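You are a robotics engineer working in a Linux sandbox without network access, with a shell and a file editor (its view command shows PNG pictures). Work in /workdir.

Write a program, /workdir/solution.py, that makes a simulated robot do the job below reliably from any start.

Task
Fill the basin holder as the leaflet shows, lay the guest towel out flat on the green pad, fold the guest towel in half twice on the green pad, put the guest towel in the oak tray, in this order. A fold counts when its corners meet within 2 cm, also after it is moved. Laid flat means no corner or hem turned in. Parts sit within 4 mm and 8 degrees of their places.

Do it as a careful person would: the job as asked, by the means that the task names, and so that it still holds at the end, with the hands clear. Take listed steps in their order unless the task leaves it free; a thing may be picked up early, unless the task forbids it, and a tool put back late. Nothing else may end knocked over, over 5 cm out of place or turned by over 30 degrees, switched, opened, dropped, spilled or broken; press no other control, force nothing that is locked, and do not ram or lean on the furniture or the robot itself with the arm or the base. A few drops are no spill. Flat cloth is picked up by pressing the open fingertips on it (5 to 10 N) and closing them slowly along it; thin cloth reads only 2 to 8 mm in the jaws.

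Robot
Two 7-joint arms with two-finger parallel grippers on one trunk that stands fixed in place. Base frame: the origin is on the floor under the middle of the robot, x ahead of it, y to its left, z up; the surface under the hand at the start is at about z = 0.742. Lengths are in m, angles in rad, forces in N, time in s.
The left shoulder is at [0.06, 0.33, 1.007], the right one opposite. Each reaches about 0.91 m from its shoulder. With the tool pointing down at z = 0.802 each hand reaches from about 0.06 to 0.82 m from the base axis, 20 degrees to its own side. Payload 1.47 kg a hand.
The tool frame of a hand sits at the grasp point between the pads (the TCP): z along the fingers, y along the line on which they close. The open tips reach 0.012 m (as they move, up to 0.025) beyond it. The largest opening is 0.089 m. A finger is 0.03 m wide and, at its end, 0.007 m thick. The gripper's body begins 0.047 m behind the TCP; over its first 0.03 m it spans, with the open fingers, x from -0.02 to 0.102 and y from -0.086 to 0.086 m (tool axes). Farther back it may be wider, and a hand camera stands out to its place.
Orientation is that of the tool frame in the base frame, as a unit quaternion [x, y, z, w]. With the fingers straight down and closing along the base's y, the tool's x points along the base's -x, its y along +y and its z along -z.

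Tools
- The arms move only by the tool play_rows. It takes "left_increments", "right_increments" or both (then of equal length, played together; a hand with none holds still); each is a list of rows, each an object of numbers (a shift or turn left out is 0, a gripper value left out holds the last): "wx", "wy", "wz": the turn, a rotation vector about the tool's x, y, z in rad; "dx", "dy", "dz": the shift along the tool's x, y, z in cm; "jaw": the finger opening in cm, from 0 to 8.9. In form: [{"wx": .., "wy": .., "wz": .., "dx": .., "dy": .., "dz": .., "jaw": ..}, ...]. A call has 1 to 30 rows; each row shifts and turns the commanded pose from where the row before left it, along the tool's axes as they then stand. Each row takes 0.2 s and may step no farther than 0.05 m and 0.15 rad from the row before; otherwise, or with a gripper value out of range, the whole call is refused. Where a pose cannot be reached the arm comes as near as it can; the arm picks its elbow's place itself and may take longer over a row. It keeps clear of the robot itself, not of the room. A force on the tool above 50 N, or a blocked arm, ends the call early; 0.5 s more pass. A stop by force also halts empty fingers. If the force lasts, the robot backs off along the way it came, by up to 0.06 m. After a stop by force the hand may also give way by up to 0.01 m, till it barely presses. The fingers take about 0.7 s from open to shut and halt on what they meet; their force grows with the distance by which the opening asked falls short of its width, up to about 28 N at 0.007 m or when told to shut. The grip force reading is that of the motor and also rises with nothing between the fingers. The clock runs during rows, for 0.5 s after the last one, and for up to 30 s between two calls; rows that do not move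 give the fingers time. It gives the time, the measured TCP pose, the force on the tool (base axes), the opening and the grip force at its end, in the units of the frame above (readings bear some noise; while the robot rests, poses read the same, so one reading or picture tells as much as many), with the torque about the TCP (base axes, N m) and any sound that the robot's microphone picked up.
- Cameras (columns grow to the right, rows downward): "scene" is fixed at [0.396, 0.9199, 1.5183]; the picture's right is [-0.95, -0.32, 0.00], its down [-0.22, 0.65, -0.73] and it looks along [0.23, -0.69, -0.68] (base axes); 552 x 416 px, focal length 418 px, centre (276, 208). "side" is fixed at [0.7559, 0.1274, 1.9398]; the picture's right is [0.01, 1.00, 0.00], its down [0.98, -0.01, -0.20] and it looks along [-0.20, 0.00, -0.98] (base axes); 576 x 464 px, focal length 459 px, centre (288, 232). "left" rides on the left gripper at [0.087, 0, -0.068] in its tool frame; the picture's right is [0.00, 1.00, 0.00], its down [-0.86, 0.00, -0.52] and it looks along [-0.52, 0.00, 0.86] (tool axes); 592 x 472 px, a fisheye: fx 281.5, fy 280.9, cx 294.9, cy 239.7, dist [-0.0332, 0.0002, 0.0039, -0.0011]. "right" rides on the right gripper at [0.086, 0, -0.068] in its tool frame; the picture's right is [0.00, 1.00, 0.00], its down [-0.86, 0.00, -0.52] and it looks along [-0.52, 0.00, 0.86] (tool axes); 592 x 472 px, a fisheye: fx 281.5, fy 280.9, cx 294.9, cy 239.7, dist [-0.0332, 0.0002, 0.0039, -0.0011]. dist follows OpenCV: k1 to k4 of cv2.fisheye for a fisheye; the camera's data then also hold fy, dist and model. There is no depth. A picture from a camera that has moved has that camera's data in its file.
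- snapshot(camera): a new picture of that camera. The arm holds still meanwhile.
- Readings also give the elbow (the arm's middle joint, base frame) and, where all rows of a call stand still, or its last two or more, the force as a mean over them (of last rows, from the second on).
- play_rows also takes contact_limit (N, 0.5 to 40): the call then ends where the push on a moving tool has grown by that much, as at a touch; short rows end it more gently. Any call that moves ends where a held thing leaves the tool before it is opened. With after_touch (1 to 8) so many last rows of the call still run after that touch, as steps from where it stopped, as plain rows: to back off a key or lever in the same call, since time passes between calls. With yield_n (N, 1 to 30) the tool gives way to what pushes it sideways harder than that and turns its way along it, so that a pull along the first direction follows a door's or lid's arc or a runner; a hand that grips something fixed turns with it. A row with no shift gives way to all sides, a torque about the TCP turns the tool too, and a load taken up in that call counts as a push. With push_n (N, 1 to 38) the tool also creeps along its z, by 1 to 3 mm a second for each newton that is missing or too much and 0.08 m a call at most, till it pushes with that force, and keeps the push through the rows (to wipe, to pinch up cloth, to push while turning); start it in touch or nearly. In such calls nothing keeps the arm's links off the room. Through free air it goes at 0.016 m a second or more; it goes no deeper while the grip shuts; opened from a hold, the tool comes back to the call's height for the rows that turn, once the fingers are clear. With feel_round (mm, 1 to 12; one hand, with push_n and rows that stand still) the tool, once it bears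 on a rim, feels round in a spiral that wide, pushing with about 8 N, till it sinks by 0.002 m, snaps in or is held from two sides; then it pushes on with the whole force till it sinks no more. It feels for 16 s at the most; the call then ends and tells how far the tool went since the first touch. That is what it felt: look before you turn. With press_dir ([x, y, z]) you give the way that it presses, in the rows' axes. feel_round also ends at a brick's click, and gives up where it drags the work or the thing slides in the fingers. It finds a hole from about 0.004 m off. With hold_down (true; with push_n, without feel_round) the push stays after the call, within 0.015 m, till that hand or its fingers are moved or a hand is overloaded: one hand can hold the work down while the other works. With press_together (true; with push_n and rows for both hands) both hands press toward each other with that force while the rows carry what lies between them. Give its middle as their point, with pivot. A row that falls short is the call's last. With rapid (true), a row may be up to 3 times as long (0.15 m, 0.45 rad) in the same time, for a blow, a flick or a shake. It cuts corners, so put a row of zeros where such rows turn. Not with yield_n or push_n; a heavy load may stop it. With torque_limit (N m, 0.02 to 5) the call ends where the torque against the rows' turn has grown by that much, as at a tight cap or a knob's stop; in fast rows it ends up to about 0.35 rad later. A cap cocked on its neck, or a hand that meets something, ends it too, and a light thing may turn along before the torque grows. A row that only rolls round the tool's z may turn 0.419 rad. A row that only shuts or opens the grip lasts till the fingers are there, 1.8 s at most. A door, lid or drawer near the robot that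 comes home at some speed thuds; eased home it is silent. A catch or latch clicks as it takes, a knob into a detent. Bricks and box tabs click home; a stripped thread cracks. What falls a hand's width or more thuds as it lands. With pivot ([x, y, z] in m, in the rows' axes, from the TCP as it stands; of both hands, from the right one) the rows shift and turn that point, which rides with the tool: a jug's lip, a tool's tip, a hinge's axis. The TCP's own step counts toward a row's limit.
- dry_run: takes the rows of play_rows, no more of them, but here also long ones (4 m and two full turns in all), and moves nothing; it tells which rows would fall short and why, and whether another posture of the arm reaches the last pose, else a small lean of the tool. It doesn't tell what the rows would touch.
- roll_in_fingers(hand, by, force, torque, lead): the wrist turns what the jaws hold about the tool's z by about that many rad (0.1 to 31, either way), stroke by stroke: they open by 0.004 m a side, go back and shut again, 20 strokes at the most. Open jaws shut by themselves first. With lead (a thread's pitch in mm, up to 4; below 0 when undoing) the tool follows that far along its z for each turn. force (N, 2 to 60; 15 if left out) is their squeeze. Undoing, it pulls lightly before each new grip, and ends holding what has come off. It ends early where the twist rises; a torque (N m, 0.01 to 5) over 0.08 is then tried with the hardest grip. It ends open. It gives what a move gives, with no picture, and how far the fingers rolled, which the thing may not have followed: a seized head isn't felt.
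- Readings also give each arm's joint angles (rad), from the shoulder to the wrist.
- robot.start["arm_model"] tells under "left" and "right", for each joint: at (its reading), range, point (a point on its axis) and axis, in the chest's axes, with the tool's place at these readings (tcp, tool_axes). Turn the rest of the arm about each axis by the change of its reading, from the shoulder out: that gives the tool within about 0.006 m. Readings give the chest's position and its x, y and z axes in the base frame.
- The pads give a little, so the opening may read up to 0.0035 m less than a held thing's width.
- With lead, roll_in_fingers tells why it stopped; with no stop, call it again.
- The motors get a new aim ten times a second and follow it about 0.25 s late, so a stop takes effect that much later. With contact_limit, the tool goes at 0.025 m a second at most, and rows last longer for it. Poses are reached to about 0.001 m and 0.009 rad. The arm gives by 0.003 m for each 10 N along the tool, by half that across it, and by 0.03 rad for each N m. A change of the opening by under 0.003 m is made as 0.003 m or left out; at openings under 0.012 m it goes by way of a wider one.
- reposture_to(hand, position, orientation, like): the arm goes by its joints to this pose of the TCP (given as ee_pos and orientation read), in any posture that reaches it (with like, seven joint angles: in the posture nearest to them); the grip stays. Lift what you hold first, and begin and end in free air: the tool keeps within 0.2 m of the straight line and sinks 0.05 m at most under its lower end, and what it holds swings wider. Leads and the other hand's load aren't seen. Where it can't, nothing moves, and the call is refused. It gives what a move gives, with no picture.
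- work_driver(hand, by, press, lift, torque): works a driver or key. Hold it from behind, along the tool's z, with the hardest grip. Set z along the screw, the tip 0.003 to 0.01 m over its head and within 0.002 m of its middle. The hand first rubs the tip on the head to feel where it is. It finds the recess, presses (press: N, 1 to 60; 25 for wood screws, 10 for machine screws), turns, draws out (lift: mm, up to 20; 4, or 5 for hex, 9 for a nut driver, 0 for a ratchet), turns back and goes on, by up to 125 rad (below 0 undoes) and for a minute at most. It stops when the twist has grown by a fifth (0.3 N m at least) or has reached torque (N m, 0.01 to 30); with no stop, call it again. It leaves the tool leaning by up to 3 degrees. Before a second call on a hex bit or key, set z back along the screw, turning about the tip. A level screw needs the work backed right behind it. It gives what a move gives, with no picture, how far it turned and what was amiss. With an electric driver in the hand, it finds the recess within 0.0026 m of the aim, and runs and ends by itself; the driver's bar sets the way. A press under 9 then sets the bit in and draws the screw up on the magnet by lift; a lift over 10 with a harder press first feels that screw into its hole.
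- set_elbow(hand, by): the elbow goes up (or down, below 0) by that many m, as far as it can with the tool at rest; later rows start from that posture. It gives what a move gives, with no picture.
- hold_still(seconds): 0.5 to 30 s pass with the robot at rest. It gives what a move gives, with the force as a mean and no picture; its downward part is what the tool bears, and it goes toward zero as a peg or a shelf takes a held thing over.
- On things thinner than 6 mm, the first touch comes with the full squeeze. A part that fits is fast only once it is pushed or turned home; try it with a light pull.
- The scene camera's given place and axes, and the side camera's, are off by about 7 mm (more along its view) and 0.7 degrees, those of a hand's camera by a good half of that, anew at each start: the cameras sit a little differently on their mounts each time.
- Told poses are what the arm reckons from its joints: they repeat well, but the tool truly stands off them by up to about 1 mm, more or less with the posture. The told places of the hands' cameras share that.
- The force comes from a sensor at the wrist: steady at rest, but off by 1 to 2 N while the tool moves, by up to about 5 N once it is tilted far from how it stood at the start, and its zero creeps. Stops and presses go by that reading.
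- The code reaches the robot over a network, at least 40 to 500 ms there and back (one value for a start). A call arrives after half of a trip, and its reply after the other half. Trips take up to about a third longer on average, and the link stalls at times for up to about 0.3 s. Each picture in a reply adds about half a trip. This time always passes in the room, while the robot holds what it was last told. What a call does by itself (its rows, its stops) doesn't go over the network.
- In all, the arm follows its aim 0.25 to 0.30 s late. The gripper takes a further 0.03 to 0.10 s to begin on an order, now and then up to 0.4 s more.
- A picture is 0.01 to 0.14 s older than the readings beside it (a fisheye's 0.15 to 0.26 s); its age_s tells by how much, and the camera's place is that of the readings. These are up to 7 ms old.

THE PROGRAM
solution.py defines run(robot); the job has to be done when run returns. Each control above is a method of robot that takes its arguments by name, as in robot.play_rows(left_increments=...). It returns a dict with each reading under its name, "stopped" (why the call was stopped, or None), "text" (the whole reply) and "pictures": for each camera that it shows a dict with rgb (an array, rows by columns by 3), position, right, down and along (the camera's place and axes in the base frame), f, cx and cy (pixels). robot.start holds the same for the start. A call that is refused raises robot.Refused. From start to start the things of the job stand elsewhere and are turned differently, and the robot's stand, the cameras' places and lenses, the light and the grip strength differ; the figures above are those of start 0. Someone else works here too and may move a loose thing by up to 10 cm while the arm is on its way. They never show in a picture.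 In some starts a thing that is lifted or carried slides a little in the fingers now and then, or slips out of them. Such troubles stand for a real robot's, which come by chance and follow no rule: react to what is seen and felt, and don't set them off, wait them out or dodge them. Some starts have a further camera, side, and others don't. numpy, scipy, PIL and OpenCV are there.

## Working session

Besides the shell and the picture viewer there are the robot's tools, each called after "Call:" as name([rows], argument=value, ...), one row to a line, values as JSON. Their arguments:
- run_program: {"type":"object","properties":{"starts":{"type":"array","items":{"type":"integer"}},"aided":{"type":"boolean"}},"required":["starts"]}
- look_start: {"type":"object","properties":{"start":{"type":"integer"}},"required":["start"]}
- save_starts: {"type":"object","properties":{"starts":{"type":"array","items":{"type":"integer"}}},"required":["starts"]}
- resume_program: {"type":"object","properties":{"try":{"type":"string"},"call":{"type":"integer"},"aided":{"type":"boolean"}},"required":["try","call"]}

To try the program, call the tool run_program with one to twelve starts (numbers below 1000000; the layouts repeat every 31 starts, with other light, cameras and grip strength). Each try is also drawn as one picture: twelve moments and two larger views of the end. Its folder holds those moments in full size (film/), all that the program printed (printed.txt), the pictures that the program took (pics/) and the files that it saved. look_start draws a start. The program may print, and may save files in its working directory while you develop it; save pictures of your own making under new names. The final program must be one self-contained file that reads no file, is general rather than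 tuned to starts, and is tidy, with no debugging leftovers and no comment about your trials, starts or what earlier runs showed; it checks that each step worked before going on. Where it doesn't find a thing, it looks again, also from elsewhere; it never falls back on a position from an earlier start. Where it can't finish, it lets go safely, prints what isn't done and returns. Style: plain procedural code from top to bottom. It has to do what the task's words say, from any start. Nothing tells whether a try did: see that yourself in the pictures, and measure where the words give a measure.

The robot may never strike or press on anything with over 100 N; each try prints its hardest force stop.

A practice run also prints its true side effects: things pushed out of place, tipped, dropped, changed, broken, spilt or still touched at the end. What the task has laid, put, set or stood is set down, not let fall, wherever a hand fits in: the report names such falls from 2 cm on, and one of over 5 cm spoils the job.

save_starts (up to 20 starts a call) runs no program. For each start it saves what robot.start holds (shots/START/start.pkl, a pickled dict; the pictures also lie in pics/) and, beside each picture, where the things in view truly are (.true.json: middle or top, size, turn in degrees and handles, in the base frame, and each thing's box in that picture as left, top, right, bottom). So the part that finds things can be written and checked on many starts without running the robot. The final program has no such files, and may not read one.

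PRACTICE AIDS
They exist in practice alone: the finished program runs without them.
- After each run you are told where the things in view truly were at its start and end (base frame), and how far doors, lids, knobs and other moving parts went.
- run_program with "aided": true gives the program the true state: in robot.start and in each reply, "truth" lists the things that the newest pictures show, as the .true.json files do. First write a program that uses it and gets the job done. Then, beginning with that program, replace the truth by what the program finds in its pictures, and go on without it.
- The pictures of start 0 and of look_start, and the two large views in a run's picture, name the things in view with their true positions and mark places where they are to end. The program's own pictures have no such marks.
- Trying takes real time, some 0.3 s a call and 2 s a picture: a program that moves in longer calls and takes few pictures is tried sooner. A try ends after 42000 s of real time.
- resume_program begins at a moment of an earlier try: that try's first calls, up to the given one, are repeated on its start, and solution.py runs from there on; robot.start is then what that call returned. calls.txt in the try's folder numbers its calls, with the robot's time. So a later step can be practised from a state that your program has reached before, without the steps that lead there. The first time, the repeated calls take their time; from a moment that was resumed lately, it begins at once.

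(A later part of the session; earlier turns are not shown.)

Call:
run_program(starts=[1,9,13,18,23,25,26,29,43,55], aided=true)

```text
start 1: the program ran to its end; ended at 654 s after 402 calls; force stops 0; side effects: none; picture: runs/017_start1/film.png
truly, at the start (base frame, m): basin holder middle [0.63, 0.32, 0.755], turned 174.0 degrees; toothbrush tube middle [0.857, 0.379, 0.79], turned -126.0 degrees; tooth beaker middle [0.556, 0.471, 0.783], turned -85.0 degrees; mouthwash bottle middle [0.7, 0.47, 0.782], turned -135.0 degrees; hand cream bottle middle [0.476, 0.45, 0.782], turned -165.0 degrees; wrapped soap middle [0.637, 0.478, 0.762], turned 85.0 degrees; guest towel middle [0.626, -0.018, 0.764], its own corners [[0.511, -0.042, 0.745], [0.615, -0.096, 0.745], [0.759, -0.117, 0.745], [0.531, -0.035, 0.787]], 26% lying open; green pad top [0.678, 0.0, 0.742], turned -90.0 degrees; towel tray top [0.638, -0.39, 0.746], turned -90.0 degrees; oak tray middle [0.638, -0.39, 0.754], turned -90.0 degrees
truly, at the end (base frame, m): basin holder middle [0.631, 0.315, 0.755], turned 172.0 degrees; toothbrush tube middle [0.733, 0.3, 0.798], turned -37.0 degrees; tooth beaker middle [0.682, 0.308, 0.791], turned -100.0 degrees; mouthwash bottle middle [0.629, 0.316, 0.789], turned -168.0 degrees; hand cream bottle middle [0.581, 0.322, 0.789], turned 175.0 degrees; wrapped soap middle [0.535, 0.328, 0.77], turned -8.0 degrees; guest towel middle [0.626, -0.018, 0.764], its own corners [[0.511, -0.042, 0.745], [0.615, -0.096, 0.745], [0.759, -0.117, 0.745], [0.531, -0.035, 0.787]], 26% lying open; green pad top [0.678, 0.0, 0.742], turned -90.0 degrees; towel tray top [0.638, -0.39, 0.746], turned -90.0 degrees; oak tray middle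 [0.638, -0.39, 0.754], turned -90.0 degrees
Trying again, as the holder is no longer where it was
Trying again, as the holder is no longer where it was
Trying again, as the holder is no longer where it was
Trying again, as the holder is no longer where it was
Trying again, as the holder is no longer where it was
Trying again, as the holder is no longer where it was
Trying again, as the holder is no longer where it was
Trying again, as the holder is no longer where it was
Trying again, as the holder does not stay in its place
Trying again, as the holder is no longer where it was
Trying again, as the wrapped soap is not seen in its socket

start 9: the program ran to its end; ended at 378 s after 203 calls; force stops 0; side effects: none; picture: runs/017_start9/film.png
truly, at the start (base frame, m): basin holder middle [0.5, 0.264, 0.757], turned 123.0 degrees; toothbrush tube middle [0.625, 0.421, 0.79], turned -63.0 degrees; tooth beaker middle [0.349, 0.56, 0.783], turned -66.0 degrees; mouthwash bottle middle [0.559, 0.491, 0.782], turned 5.0 degrees; hand cream bottle middle [0.454, 0.49, 0.782], turned -164.0 degrees; wrapped soap middle [0.64, 0.348, 0.762], turned 43.0 degrees; guest towel middle [0.58, 0.021, 0.765], its own corners [[0.476, -0.04, 0.745], [0.575, -0.056, 0.751], [0.727, -0.049, 0.749], [0.499, -0.013, 0.798]], 26% lying open; towel tray top [0.488, -0.39, 0.746], turned -90.0 degrees; oak tray middle [0.488, -0.39, 0.754], turned -90.0 degrees
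truly, at the end (base frame, m): basin holder middle [0.499, 0.303, 0.756], turned 143.0 degrees; toothbrush tube middle [0.58, 0.241, 0.8], turned -30.0 degrees; tooth beaker middle [0.54, 0.272, 0.792], turned -103.0 degrees; mouthwash bottle middle [0.497, 0.305, 0.791], turned 130.0 degrees; hand cream bottle middle [0.459, 0.334, 0.79], turned 163.0 degrees; wrapped soap middle [0.422, 0.362, 0.771], turned -39.0 degrees; guest towel middle [0.58, 0.021, 0.765], its own corners [[0.476, -0.04, 0.745], [0.575, -0.056, 0.751], [0.727, -0.049, 0.749], [0.499, -0.013, 0.798]], 26% lying open; green pad top [0.528, 0.0, 0.742], turned -90.0 degrees; towel tray top [0.488, -0.39, 0.746], turned -90.0 degrees; oak tray middle [0.488, -0.39, 0.754], turned -90.0 degrees
Trying again, as the holder is no longer where it was
Trying again, as the holder is no longer where it was
Trying again, as the holder is no longer where it was
Trying again, as the wrapped soap is not seen in its socket

start 13: the program ran to its end; ended at 189 s after 99 calls; force stops 0; side effects: tooth beaker is still touched; picture: runs/017_start13/film.png
truly, at the start (base frame, m): basin holder middle [0.563, 0.431, 0.755], turned -172.0 degrees; toothbrush tube middle [0.713, 0.548, 0.79], turned -65.0 degrees; tooth beaker middle [0.808, 0.38, 0.783], turned -133.0 degrees; mouthwash bottle middle [0.425, 0.547, 0.782], turned -13.0 degrees; hand cream bottle middle [0.595, 0.564, 0.782], turned -95.0 degrees; wrapped soap middle [0.644, 0.538, 0.762], turned 164.0 degrees; guest towel middle [0.645, 0.107, 0.763], its own corners [[0.529, 0.129, 0.745], [0.616, 0.033, 0.746], [0.756, -0.021, 0.745], [0.547, 0.109, 0.793]], 27% lying open; green pad top [0.628, 0.1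, 0.742], turned -90.0 degrees; towel tray top [0.588, -0.29, 0.746], turned -90.0 degrees; oak tray middle [0.588, -0.29, 0.754], turned -90.0 degrees
truly, at the end (base frame, m): basin holder middle [0.667, 0.443, 0.755], turned -170.0 degrees; toothbrush tube middle [0.767, 0.462, 0.798], turned 37.0 degrees; tooth beaker middle [0.469, 0.637, 0.789], turned -88.0 degrees; mouthwash bottle middle [0.425, 0.547, 0.782], turned -13.0 degrees; hand cream bottle middle [0.595, 0.564, 0.782], turned -95.0 degrees; wrapped soap middle [0.644, 0.538, 0.762], turned 164.0 degrees; guest towel middle [0.645, 0.107, 0.763], its own corners [[0.529, 0.129, 0.745], [0.616, 0.033, 0.746], [0.756, -0.021, 0.745], [0.547, 0.109, 0.793]], 27% lying open; green pad top [0.628, 0.1, 0.742], turned -90.0 degrees; towel tray top [0.588, -0.29, 0.746], turned -90.0 degrees; oak tray middle [0.588, -0.29, 0.754], turned -90.0 degrees; basin set leaflet middle [0.891, 0.65, 0.873], turned -91.0 degrees
Trying again, as the holder is no longer where it was
Trying again, as the holder does not stay in its place
FAILED the tooth beaker found no footing

start 18: the program ran to its end; ended at 496 s after 264 calls; force stops 0; side effects: none; picture: runs/017_start18/film.png
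truly, at the start (base frame, m): basin holder middle [0.591, 0.255, 0.756], turned 12.0 degrees; toothbrush tube middle [0.772, 0.254, 0.79], turned -96.0 degrees; tooth beaker middle [0.635, 0.411, 0.783], turned -116.0 degrees; mouthwash bottle middle [0.923, 0.13, 0.782], turned 163.0 degrees; hand cream bottle middle [0.487, 0.401, 0.782], turned 160.0 degrees; wrapped soap middle [0.832, 0.309, 0.762], turned -28.0 degrees; guest towel middle [0.637, -0.066, 0.765], its own corners [[0.518, -0.054, 0.745], [0.61, -0.137, 0.745], [0.759, -0.183, 0.745], [0.541, -0.064, 0.789]], 27% lying open; green pad top [0.628, -0.05, 0.742], turned -90.0 degrees; towel tray top [0.588, -0.44, 0.746], turned -90.0 degrees; oak tray middle [0.588, -0.44, 0.754], turned -90.0 degrees
truly, at the end (base frame, m): basin holder middle [0.591, 0.255, 0.756], turned 12.0 degrees; toothbrush tube middle [0.491, 0.235, 0.799], turned -111.0 degrees; tooth beaker middle [0.541, 0.245, 0.792], turned -145.0 degrees; mouthwash bottle middle [0.922, 0.127, 0.782], turned 164.0 degrees; hand cream bottle middle [0.487, 0.401, 0.782], turned 160.0 degrees; wrapped soap middle [0.832, 0.309, 0.762], turned -28.0 degrees; guest towel middle [0.637, -0.066, 0.765], its own corners [[0.518, -0.054, 0.745], [0.61, -0.137, 0.745], [0.759, -0.183, 0.745], [0.541, -0.064, 0.789]], 27% lying open; green pad top [0.628, -0.05, 0.742], turned -90.0 degrees; towel tray top [0.588, -0.44, 0.746], turned -90.0 degrees; oak tray middle [0.588, -0.44, 0.754], turned -90.0 degrees
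Trying again, as the fingers missed the mouthwash bottle
Trying again, as the fingers missed the mouthwash bottle
Trying again, as the fingers missed the mouthwash bottle
Trying again, as the fingers missed the mouthwash bottle
Trying again, as the fingers missed the mouthwash bottle
Trying again, as the fingers missed the mouthwash bottle
Trying again, as the fingers missed the mouthwash bottle
Trying again, as the fingers missed the mouthwash bottle
Trying again, as the fingers missed the mouthwash bottle
Trying again, as the fingers missed the mouthwash bottle
Trying again, as the fingers missed the mouthwash bottle
Trying again, as the fingers missed the mouthwash bottle
Trying again, as the fingers missed the mouthwash bottle
Trying again, as the fingers missed the mouthwash bottle
FAILED not all parts could be put in the holder

start 23: the program ran to its end; ended at 459 s after 272 calls; force stops 0; side effects: none; picture: runs/017_start23/film.png
truly, at the start (base frame, m): basin holder middle [0.744, 0.213, 0.757], turned -122.0 degrees; toothbrush tube middle [0.757, 0.409, 0.79], turned -102.0 degrees; tooth beaker middle [0.524, 0.329, 0.783], turned -84.0 degrees; mouthwash bottle middle [0.617, 0.431, 0.782], turned 108.0 degrees; hand cream bottle middle [0.522, 0.416, 0.782], turned 158.0 degrees; wrapped soap middle [0.676, 0.39, 0.762], turned -154.0 degrees; guest towel middle [0.674, -0.084, 0.764], its own corners [[0.568, -0.053, 0.745], [0.645, -0.155, 0.746], [0.786, -0.215, 0.745], [0.586, -0.071, 0.809]], 27% lying open; green pad top [0.678, -0.05, 0.742], turned -90.0 degrees; towel tray top [0.638, -0.44, 0.746], turned -90.0 degrees; oak tray middle [0.638, -0.44, 0.754], turned -90.0 degrees
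truly, at the end (base frame, m): basin holder middle [0.744, 0.213, 0.757], turned -122.0 degrees; toothbrush tube middle [0.798, 0.301, 0.799], turned -133.0 degrees; tooth beaker middle [0.648, 0.234, 0.767], turned -104.0 degrees; mouthwash bottle middle [0.617, 0.431, 0.782], turned 108.0 degrees; hand cream bottle middle [0.522, 0.416, 0.782], turned 158.0 degrees; wrapped soap middle [0.676, 0.39, 0.762], turned -154.0 degrees; guest towel middle [0.674, -0.084, 0.764], its own corners [[0.568, -0.053, 0.745], [0.645, -0.155, 0.746], [0.786, -0.215, 0.745], [0.586, -0.071, 0.809]], 27% lying open; green pad top [0.678, -0.05, 0.742], turned -90.0 degrees; towel tray top [0.638, -0.44, 0.746], turned -90.0 degrees; oak tray middle [0.638, -0.44, 0.754], turned -90.0 degrees
Trying again, as the holder is no longer where it was
Trying again, as the holder is no longer where it was
Trying again, as the tooth beaker is no longer where it was
Trying again, as the holder is no longer where it was
Trying again, as the holder is no longer where it was
Trying again, as the holder is no longer where it was
Trying again, as the holder is no longer where it was
Trying again, as the holder is no longer where it was
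Trying again, as the holder is no longer where it was
Trying again, as the holder is no longer where it was
Trying again, as the holder is no longer where it was
FAILED a move was cut short: stopped in row 14 (left hand): the held thing left the tool; the commanded pose is now the measured one

start 25: the program ran to its end; ended at 229 s after 128 calls; force stops 0; side effects: none; picture: runs/017_start25/film.png
truly, at the start (base frame, m): basin holder middle [0.493, 0.244, 0.755], turned -1.0 degrees; toothbrush tube middle [0.569, 0.31, 0.79], turned -70.0 degrees; tooth beaker middle [0.372, 0.418, 0.783], turned -104.0 degrees; mouthwash bottle middle [0.668, 0.228, 0.782], turned 60.0 degrees; hand cream bottle middle [0.411, 0.319, 0.782], turned -98.0 degrees; wrapped soap middle [0.803, 0.098, 0.762], turned -52.0 degrees; guest towel middle [0.484, -0.116, 0.764], its own corners [[0.38, -0.168, 0.745], [0.47, -0.193, 0.753], [0.604, -0.22, 0.745], [0.404, -0.141, 0.803]], 26% lying open; green pad top [0.528, -0.1, 0.742], turned -90.0 degrees; towel tray top [0.488, -0.49, 0.746], turned -90.0 degrees
truly, at the end (base frame, m): basin holder middle [0.493, 0.242, 0.755], turned -1.0 degrees; toothbrush tube middle [0.391, 0.243, 0.798], turned -89.0 degrees; tooth beaker middle [0.442, 0.243, 0.791], turned -134.0 degrees; mouthwash bottle middle [0.496, 0.242, 0.789], turned 78.0 degrees; hand cream bottle middle [0.544, 0.241, 0.789], turned 170.0 degrees; wrapped soap middle [0.58, 0.34, 0.762], turned 3.0 degrees; guest towel middle [0.484, -0.116, 0.764], its own corners [[0.38, -0.168, 0.745], [0.47, -0.193, 0.753], [0.604, -0.22, 0.745], [0.404, -0.141, 0.803]], 26% lying open; green pad top [0.528, -0.1, 0.742], turned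 -90.0 degrees; towel tray top [0.488, -0.49, 0.746], turned -90.0 degrees; basin set leaflet middle [0.836, 0.449, 0.873], turned -96.0 degrees; oak tray middle [0.488, -0.49, 0.754], turned -90.0 degrees
Trying again, as the holder is no longer where it was
FAILED a move was cut short: stopped in row 8 (left hand): the held thing left the tool; the commanded pose is now the measured one

start 26: the program ran to its end; ended at 142 s after 87 calls; force stops 0; side effects: brush tube is still touched; picture: runs/017_start26/film.png
truly, at the start (base frame, m): basin holder middle [0.576, 0.256, 0.755], turned 4.0 degrees; toothbrush tube middle [0.691, 0.353, 0.79], turned -60.0 degrees; tooth beaker middle [0.613, 0.443, 0.783], turned 42.0 degrees; mouthwash bottle middle [0.769, 0.254, 0.782], turned 46.0 degrees; hand cream bottle middle [0.596, 0.351, 0.782], turned -32.0 degrees; wrapped soap middle [0.831, 0.374, 0.762], turned 86.0 degrees; guest towel middle [0.665, -0.075, 0.764], its own corners [[0.568, -0.132, 0.745], [0.661, -0.153, 0.751], [0.811, -0.154, 0.747], [0.582, -0.107, 0.798]], 27% lying open; green pad top [0.678, -0.05, 0.742], turned -90.0 degrees; towel tray top [0.638, -0.44, 0.746], turned -90.0 degrees; oak tray middle [0.638, -0.44, 0.754], turned -90.0 degrees
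truly, at the end (base frame, m): basin holder middle [0.645, 0.251, 0.755], turned 0.0 degrees; toothbrush tube middle [0.536, 0.116, 0.87], turned -104.0 degrees; tooth beaker middle [0.594, 0.251, 0.791], turned 14.0 degrees; mouthwash bottle middle [0.781, 0.254, 0.782], turned 47.0 degrees; hand cream bottle middle [0.596, 0.351, 0.782], turned -32.0 degrees; wrapped soap middle [0.831, 0.374, 0.762], turned 86.0 degrees; guest towel middle [0.665, -0.075, 0.764], its own corners [[0.568, -0.132, 0.745], [0.661, -0.153, 0.751], [0.811, -0.154, 0.747], [0.582, -0.107, 0.798]], 27% lying open; green pad top [0.678, -0.05, 0.742], turned -90.0 degrees; towel tray top [0.638, -0.44, 0.746], turned -90.0 degrees; oak tray middle [0.638, -0.44, 0.754], turned -90.0 degrees
Trying again, as the tooth beaker is not seen in its socket
Trying again, as the holder is no longer where it was
FAILED a move was cut short: out of reach

start 29: the program ran to its end; ended at 614 s after 370 calls; force stops 0; side effects: none; picture: runs/017_start29/film.png
truly, at the start (base frame, m): basin holder middle [0.51, 0.282, 0.755], turned 2.0 degrees; toothbrush tube middle [0.657, 0.358, 0.79], turned -116.0 degrees; tooth beaker middle [0.56, 0.418, 0.783], turned -57.0 degrees; mouthwash bottle middle [0.758, 0.255, 0.782], turned -55.0 degrees; hand cream bottle middle [0.463, 0.44, 0.782], turned -62.0 degrees; wrapped soap middle [0.674, 0.273, 0.762], turned -57.0 degrees; guest towel middle [0.589, -0.011, 0.764], its own corners [[0.481, -0.047, 0.745], [0.581, -0.09, 0.745], [0.741, -0.1, 0.745], [0.492, -0.032, 0.791]], 27% lying open; green pad top [0.578, -0.05, 0.742], turned -90.0 degrees; towel tray top [0.538, -0.44, 0.746], turned -90.0 degrees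; oak tray middle [0.538, -0.44, 0.754], turned -90.0 degrees
truly, at the end (base frame, m): basin holder middle [0.521, 0.279, 0.755], turned 3.0 degrees; toothbrush tube middle [0.419, 0.273, 0.798], turned -132.0 degrees; tooth beaker middle [0.47, 0.276, 0.791], turned -87.0 degrees; mouthwash bottle middle [0.524, 0.28, 0.789], turned -53.0 degrees; hand cream bottle middle [0.572, 0.283, 0.789], turned -96.0 degrees; wrapped soap middle [0.556, 0.488, 0.762], turned 18.0 degrees; guest towel middle [0.589, -0.011, 0.764], its own corners [[0.481, -0.047, 0.745], [0.581, -0.09, 0.745], [0.741, -0.1, 0.745], [0.492, -0.032, 0.791]], 27% lying open; green pad top [0.578, -0.05, 0.742], turned -90.0 degrees; towel tray top [0.538, -0.44, 0.746], turned -90.0 degrees; oak tray middle [0.538, -0.44, 0.754], turned -90.0 degrees
Trying again, as the holder is no longer where it was
Trying again, as the holder is no longer where it was
Trying again, as the holder is no longer where it was
Trying again, as the toothbrush tube is no longer where it was
Trying again, as the holder is no longer where it was
Trying again, as the holder is no longer where it was
Trying again, as the toothbrush tube is no longer where it was
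Trying again, as a move was cut short: out of reach
Trying again, as the toothbrush tube is no longer where it was
Trying again, as the holder is no longer where it was
Trying again, as the toothbrush tube is no longer where it was
Trying again, as the holder is no longer where it was
FAILED not all parts could be put in the holder

start 43: the program ran to its end; ended at 292 s after 162 calls; force stops 0; side effects: none; picture: runs/017_start43/film.png
truly, at the start (base frame, m): basin holder middle [0.549, 0.236, 0.757], turned 132.0 degrees; toothbrush tube middle [0.695, 0.258, 0.79], turned -83.0 degrees; tooth beaker middle [0.483, 0.469, 0.783], turned 72.0 degrees; mouthwash bottle middle [0.766, 0.441, 0.782], turned 124.0 degrees; hand cream bottle middle [0.614, 0.451, 0.782], turned 138.0 degrees; wrapped soap middle [0.79, 0.297, 0.762], turned -175.0 degrees; guest towel middle [0.655, -0.099, 0.764], its own corners [[0.549, -0.135, 0.745], [0.646, -0.173, 0.745], [0.799, -0.183, 0.745], [0.56, -0.123, 0.788]], 27% lying open; green pad top [0.628, -0.05, 0.742], turned -90.0 degrees; towel tray top [0.588, -0.44, 0.746], turned -90.0 degrees; oak tray middle [0.588, -0.44, 0.754], turned -90.0 degrees
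truly, at the end (base frame, m): basin holder middle [0.546, 0.277, 0.756], turned 151.0 degrees; toothbrush tube middle [0.635, 0.227, 0.8], turned -17.0 degrees; tooth beaker middle [0.591, 0.252, 0.792], turned 61.0 degrees; mouthwash bottle middle [0.544, 0.279, 0.791], turned -93.0 degrees; hand cream bottle middle [0.502, 0.303, 0.79], turned 115.0 degrees; wrapped soap middle [0.462, 0.324, 0.771], turned 151.0 degrees; guest towel middle [0.655, -0.099, 0.764], its own corners [[0.549, -0.135, 0.745], [0.646, -0.173, 0.745], [0.799, -0.183, 0.745], [0.56, -0.123, 0.788]], 27% lying open; green pad top [0.628, -0.05, 0.742], turned -90.0 degrees; towel tray top [0.588, -0.44, 0.746], turned -90.0 degrees; oak tray middle [0.588, -0.44, 0.754], turned -90.0 degrees
Trying again, as the holder is no longer where it was

start 55: the program ran to its end; ended at 781 s after 372 calls; force stops 0; side effects: none; picture: runs/017_start55/film.png
truly, at the start (base frame, m): basin holder middle [0.374, 0.202, 0.756], turned -84.0 degrees; toothbrush tube middle [0.619, 0.286, 0.79], turned -59.0 degrees; tooth beaker middle [0.412, 0.405, 0.783], turned 154.0 degrees; mouthwash bottle middle [0.623, 0.231, 0.782], turned -73.0 degrees; hand cream bottle middle [0.466, 0.283, 0.782], turned -95.0 degrees; wrapped soap middle [0.688, 0.286, 0.762], turned -60.0 degrees; guest towel middle [0.539, -0.164, 0.764], its own corners [[0.427, -0.14, 0.745], [0.513, -0.236, 0.745], [0.67, -0.287, 0.745], [0.446, -0.165, 0.8]], 27% lying open; green pad top [0.528, -0.1, 0.742], turned -90.0 degrees; towel tray top [0.488, -0.49, 0.746], turned -90.0 degrees; oak tray middle [0.488, -0.49, 0.754], turned -90.0 degrees
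truly, at the end (base frame, m): basin holder middle [0.373, 0.204, 0.756], turned -83.0 degrees; toothbrush tube middle [0.578, 0.281, 0.79], turned -103.0 degrees; tooth beaker middle [0.367, 0.255, 0.791], turned 93.0 degrees; mouthwash bottle middle [0.374, 0.201, 0.791], turned -146.0 degrees; hand cream bottle middle [0.379, 0.155, 0.792], turned -19.0 degrees; wrapped soap middle [0.473, 0.109, 0.764], turned 29.0 degrees; guest towel middle [0.539, -0.164, 0.764], its own corners [[0.427, -0.14, 0.745], [0.513, -0.236, 0.745], [0.67, -0.287, 0.745], [0.446, -0.165, 0.8]], 27% lying open; green pad top [0.528, -0.1, 0.742], turned -90.0 degrees; towel tray top [0.488, -0.49, 0.746], turned -90.0 degrees; oak tray middle [0.488, -0.49, 0.754], turned -90.0 degrees
Trying again, as the wrapped soap does not go into its socket
Trying again, as the holder is no longer where it was
Trying again, as the holder is no longer where it was
Trying again, as a move was cut short: stopped in row 14 (left hand): the held thing left the tool; the commanded pose is now the measured one
Trying again, as the holder is no longer where it was
Trying again, as the holder is no longer where it was
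Trying again, as the toothbrush tube is no longer where it was
Trying again, as the holder is no longer where it was
Trying again, as the toothbrush tube is no longer where it was
Trying again, as the toothbrush tube is no longer where it was
Trying again, as the holder is no longer where it was
FAILED not all parts could be put in the holder
```

```bash
cd /workdir && ls dev runs | head -120 && cat dev/p0_head.py dev/p1_motion.py
```

```text
dev:
build.sh
col.py
common.py
dbg.py
e1.py
e10.py
e2.py
e3.py
e4.py
e5.py
e6.py
e6lib.py
e7.py
e8.py
e9.py
leaf.py
lg.sh
lib0.py
map.py
maps.sh
mkres.py
mont.py
off.py
old_p3_holder.txt
old_p3_see.txt
ov.py
p0_head.py
p1_motion.py
p2_camera.py
p3_holder.py
p3_see.py
p4_towel.py
rect.py
res.py
t_cal.py
t_cal2.py
t_plan.py
t_see.py
t_see2.py
tab.py
tow.py

runs:
003_start0
004_start0
004_start1
004_start3
005_start0
005_start17
006_start1
006_start13
006_start15
006_start16
006_start19
006_start2
006_start26
006_start3
007_start13
007_start16
007_start2
007_start26
008_start1
008_start13
008_start15
008_start16
008_start19
008_start2
008_start21
008_start25
008_start26
008_start29
008_start3
008_start8
009_start25
010_start25
011_start25
012_start25
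013_start25
014_start0
014_start4
015_start1
015_start13
015_start18
015_start23
015_start25
015_start26
015_start29
015_start30
015_start5
015_start9
016_start18
017_start1
017_start13
017_start18
017_start23
017_start25
017_start26
017_start29
017_start43
017_start55
017_start9
"""Fill the basin holder, lay the guest towel flat, fold it twice and put it in the oak tray."""
import cv2
import numpy as np
from scipy import ndimage
from scipy.optimize import least_squares
from scipy.spatial.transform import Rotation

HANDS = ("left", "right")
OTHER = {"left": "right", "right": "left"}
SIDE = {"left": 1.0, "right": -1.0}
UP = np.array([0.0, 0.0, 1.0])

# Sizes of the things, in m.
TABLE_Z = 0.740
PAD_Z = 0.742
PAD_HALF = np.array([0.225, 0.255])
TOWEL_LONG, TOWEL_SHORT = 0.43, 0.27

# The rigid things, in frames at the middle of their feet, with z up and x along the holder.
#   size: along x, y and z.  rings: radius and height of the foot, of the body's upper end and of the top.
#   tint: red and blue against the pad's green, and how far they may stray.  label: the heights of a pale band.
#   socket, bore: its place along the holder and that hole's size.  grip: where the pads hold it, over its foot.
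HOLDER, BEAKER, SOAP, TRAY = "basin holder", "tooth beaker", "wrapped soap", "oak tray"
BOTTLE = dict(size=(0.03, 0.03, 0.083), rings=((0.015, 0.002), (0.015, 0.058), (0.01, 0.083)), label=(0.024, 0.05),
              bore=0.0317, grip=0.05)
WOOD = (0.44, -0.16, 0.13, 0.17)
THINGS = {
    "toothbrush tube": dict(size=(0.02, 0.02, 0.1), rings=((0.009, 0.002), (0.0096, 0.096), (0.0096, 0.097)),
                            tint=(0.38, -0.75, 0.16, 0.5), label=(0.06, 0.064), socket=-0.1028, bore=0.0198, grip=0.07),
    BEAKER: dict(size=(0.056, 0.056, 0.085), rings=((0.026, 0.002), (0.028, 0.085), (0.026, 0.085)),
                 tint=(0.265, 0.12, 0.06, 0.065), socket=-0.0518, bore=0.0538, grip=0.062),
    "mouthwash bottle": dict(BOTTLE, tint=(-0.2, 0.38, 0.25, 0.18), socket=0.0021),
    "hand cream bottle": dict(BOTTLE, tint=(0.53, 0.2, 0.16, 0.12), socket=0.05),
    SOAP: dict(size=(0.018, 0.05, 0.045), tint=(0.09, -0.01, 0.065, 0.1), label=(0.023, 0.04), socket=0.0962,
               bore=(0.0196, 0.0515), grip=0.04),
    HOLDER: dict(size=(0.243, 0.072, 0.03), tint=WOOD),
    TRAY: dict(size=(0.33, 0.215, 0.028), tint=WOOD),
}
PARTS = list(THINGS)[:5]  # in the leaflet's order
SOCKET_FLOOR = 0.009

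# What the program has learnt so far: the last readings, the commanded poses, the things' places.
known = {}


class Trouble(Exception):
    """A step did not work."""


# ---------------------------------------------------------------- geometry

def unit(v):
    v = np.asarray(v, float)
    return v / (np.linalg.norm(v) + 1e-12)


def wrap(angle):
    return (angle + np.pi) % (2 * np.pi) - np.pi


def bearing(v):
    return np.arctan2(v[1], v[0])


def heading(angle):
    return np.array([np.cos(angle), np.sin(angle)])


def across(v):
    """The level vector a quarter turn to the left of v."""
    return np.array([-v[1], v[0]])


def at(xy, z):
    return np.array([xy[0], xy[1], z], float)


def spin(vector):
    return Rotation.from_rotvec(np.asarray(vector, float)).as_matrix()


def turn_between(a, b):
    return Rotation.from_matrix(a.T @ b).as_rotvec()


def tool(yaw, lean=0.0, towards=None):
    """Tool axes: fingers down, camera on the side of yaw, the tips leaning to the bearing given."""
    c, s = np.cos(yaw), np.sin(yaw)
    towards = yaw if towards is None else towards
    return spin(-lean * at(across(heading(towards)), 0)) @ np.array([[c, s, 0], [s, -c, 0], [0, 0, -1.0]])


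def tip_reach(opening):
    """How far the fingertips stand beyond the TCP at this opening."""
    return np.sqrt(0.055 ** 2 - (opening / 2 - 0.009) ** 2) - 0.030


# ---------------------------------------------------------------- the arms

def shoulder(hand):
    return known["chest"] + known["chest_axes"] @ known["model"][hand]["point"][0]


def outward(hand, point):
    return bearing(np.asarray(point)[:2] - shoulder(hand)[:2])


def stretch_of(hand, point, axes):
    """How far from the shoulder the wrist has to be for this pose; the arm spans 0.649 m."""
    wrist = point - 0.247 * axes[:, 2] - shoulder(hand)
    along = wrist @ axes[:, 2]
    return np.hypot(along, np.linalg.norm(wrist - along * axes[:, 2]) - 0.076)


def in_reach(hand, point, axes):
    return stretch_of(hand, point, axes) < 0.636


def leaning(hand, point, yaw, least=0.0):
    """The pose at this point that leans outward no more than the reach asks for."""
    for lean in np.arange(least, 1.4, 0.04):
        axes = tool(yaw, lean, outward(hand, point))
        if stretch_of(hand, point, axes) < 0.62:
            break
    return np.asarray(point, float), axes


def easy_yaw(hand, point, yaw):
    """Of yaw and its opposite, the one with the last joint nearer to the middle of its range."""
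    out = outward(hand, point)
    return out + wrap(2 * (yaw - out)) / 2


def forward(hand, joints):
    """The TCP, the tool axes, and the joints' points and axes at these joint angles."""
    model = known["model"][hand]
    turn, shift, points, axes = known["chest_axes"], known["chest"], [], []
    for point, axis, angle in zip(np.array(model["point"]), model["axis"], np.subtract(joints, model["at"])):
        points.append(turn @ point + shift)
        axes.append(turn @ unit(axis))
        step = spin(unit(axis) * angle)
        shift, turn = shift + turn @ (point - step @ point), turn @ step
    return turn @ model["tcp"] + shift, turn @ np.array(model["tool_axes"]).T, np.array(points), np.array(axes)


def inverse(hand, point, axes, joints=None):
    """Joint angles for a pose, elbow up unless others are given to begin from; None if out of reach."""
    model = known["model"][hand]
    low, high = np.array(model["range"]).T
    if joints is None:
        out = outward(hand, point)
        joints = np.array([out * model["axis"][0][2], 0.2, 0, 1.6, 0, 1.3, SIDE[hand] * wrap(bearing(axes[:, 0]) - out)])
    for _ in range(60):
        tcp, now, points, pivots = forward(hand, joints)
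        miss = np.r_[point - tcp, 0.3 * now @ turn_between(now, axes)]
        if np.linalg.norm(miss) < 5e-4:
            return joints
        slope = np.r_[np.cross(pivots, tcp - points).T, 0.3 * pivots.T]
        step = slope.T @ np.linalg.solve(slope @ slope.T + 1e-4 * np.eye(6), miss)
        joints = np.clip(joints + step * min(1, 0.3 / np.abs(step).max()), low + 0.05, high - 0.05)
    return None


def pose(hand):
    reply = known["reply"]
    return np.array(reply[hand + "_ee_pos"], float), Rotation.from_quat(reply[hand + "_orientation"]).as_matrix()


def opening(hand):
    return known["reply"][hand + "_opening"]


def force(hand):
    return np.array(known["reply"][hand + "_force"], float)


def call(control, **arguments):
    reply = getattr(known["robot"], control)(**arguments)
    if "left_ee_pos" in reply:
        known["reply"] = reply
    dbg_reply(control, reply)  #DBG
    return reply


def rows_along(poses, costs, count, ease):
    """So many rows that lead through the poses; costs is the running length of the way in rows."""
    share = np.arange(1, count + 1) / count
    if ease:
        share = share - 0.6 * np.sin(2 * np.pi * share) / (2 * np.pi)
    rows, (point, axes) = [], poses[0]
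    for cost in share * costs[-1]:
        leg = min(np.searchsorted(costs, cost, "right"), len(poses) - 1)
        part = (cost - costs[leg - 1]) / (costs[leg] - costs[leg - 1])
        (p0, a0), (p1, a1) = poses[leg - 1], poses[leg]
        next_point, next_axes = p0 + part * (p1 - p0), a0 @ spin(part * turn_between(a0, a1))
        values = np.r_[100 * axes.T @ (next_point - point), turn_between(axes, next_axes)]
        rows.append(dict(zip(("dx", "dy", "dz", "wx", "wy", "wz"), values.tolist())))
        point, axes = next_point, next_axes
    return rows


def play(rows, **options):
    """Play each hand's rows together. Tells whether they all ran."""
    for first in range(0, len(next(iter(rows.values()))), 30):
        reply = call("play_rows", **{hand + "_increments": part[first:first + 30] for hand, part in rows.items()}, **options)
        if reply["stopped"] or "out of reach" in reply["text"]:
            known["aim"].update({hand: pose(hand) for hand in rows})
            return False
    return True


def roll_of(hand, point, axes):
    """About the last joint's angle in this pose: 0 with the camera on the far side."""
    out = outward(hand, point)
    upright = Rotation.align_vectors([-UP], [axes[:, 2]])[0].as_matrix() @ axes
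    return wrap(bearing(upright[:, 0]) - out)


def move(ways, speed=0.24, jaw=None, ease=False, rest=0, **options):
    """Lead each hand through its way, a list of points or (point, axes). Tells whether they all arrived."""
    plans = {}
    for hand, way in ways.items():
        poses = [known["aim"][hand]]
        for stop in way:
            stop = stop if isinstance(stop, tuple) else (np.asarray(stop, float), poses[-1][1])
            rolls = roll_of(hand, *poses[-1]), roll_of(hand, *stop)
            if abs(rolls[0] - rolls[1]) > 2.2:
                middle = (poses[-1][0] + stop[0]) / 2
                poses.append(leaning(hand, middle, outward(hand, middle) + np.mean(rolls)))
            poses.append(stop)
        legs = [max(np.linalg.norm(b[0] - a[0]) / (0.2 * speed), np.linalg.norm(turn_between(a[1], b[1])) / 0.145, 1e-6)
                for a, b in zip(poses, poses[1:])]
        plans[hand] = poses, np.r_[0, np.cumsum(legs)]
    count = int(np.ceil(max(costs[-1] for _, costs in plans.values()) * (1.6 if ease else 1)))
    rows = {hand: rows_along(*plan, count, ease) + [{"dz": 0.0}] * rest for hand, plan in plans.items()}
    if jaw is not None:
        for hand in rows:
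            rows[hand][0]["jaw"] = 100.0 * jaw
    if not play(rows, **options):
        return False
    for hand, (poses, _) in plans.items():
        astray = np.linalg.norm(pose(hand)[0] - poses[-1][0]) > 0.012
        known["aim"][hand] = pose(hand) if astray else poses[-1]
    return True


def go(ways, **options):
    """A move that has to arrive."""
    if not move(ways, **options):
        raise Trouble("a move was cut short: %s" % (known["reply"]["stopped"] or "out of reach"))


def aimed(hand, shift=0.0):
    return known["aim"][hand][0] + shift


def set_jaws(hands, width):
    play({hand: [{"jaw": 100.0 * width}] for hand in hands})


def reposture(hand, point, axes):
    """Go to a pose by the joints, elbow up."""
    joints = inverse(hand, point, axes)
    if joints is None:
        raise Trouble("no posture for the %s arm" % hand)
    call("reposture_to", hand=hand, position=np.asarray(point, float).tolist(),
         orientation=Rotation.from_matrix(axes).as_quat().tolist(), like=joints.tolist())
    known["aim"][hand] = pose(hand)


def wake(robot):
    start = robot.start
    known.clear()
    known.update(robot=robot, reply=start, model=start["arm_model"], chest=np.array(start["chest position"], float),
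                 chest_axes=np.array(start["chest axes"], float).T, mount={}, tint={}, frames={}, seated=[])
    known["aim"] = {hand: pose(hand) for hand in HANDS}
```

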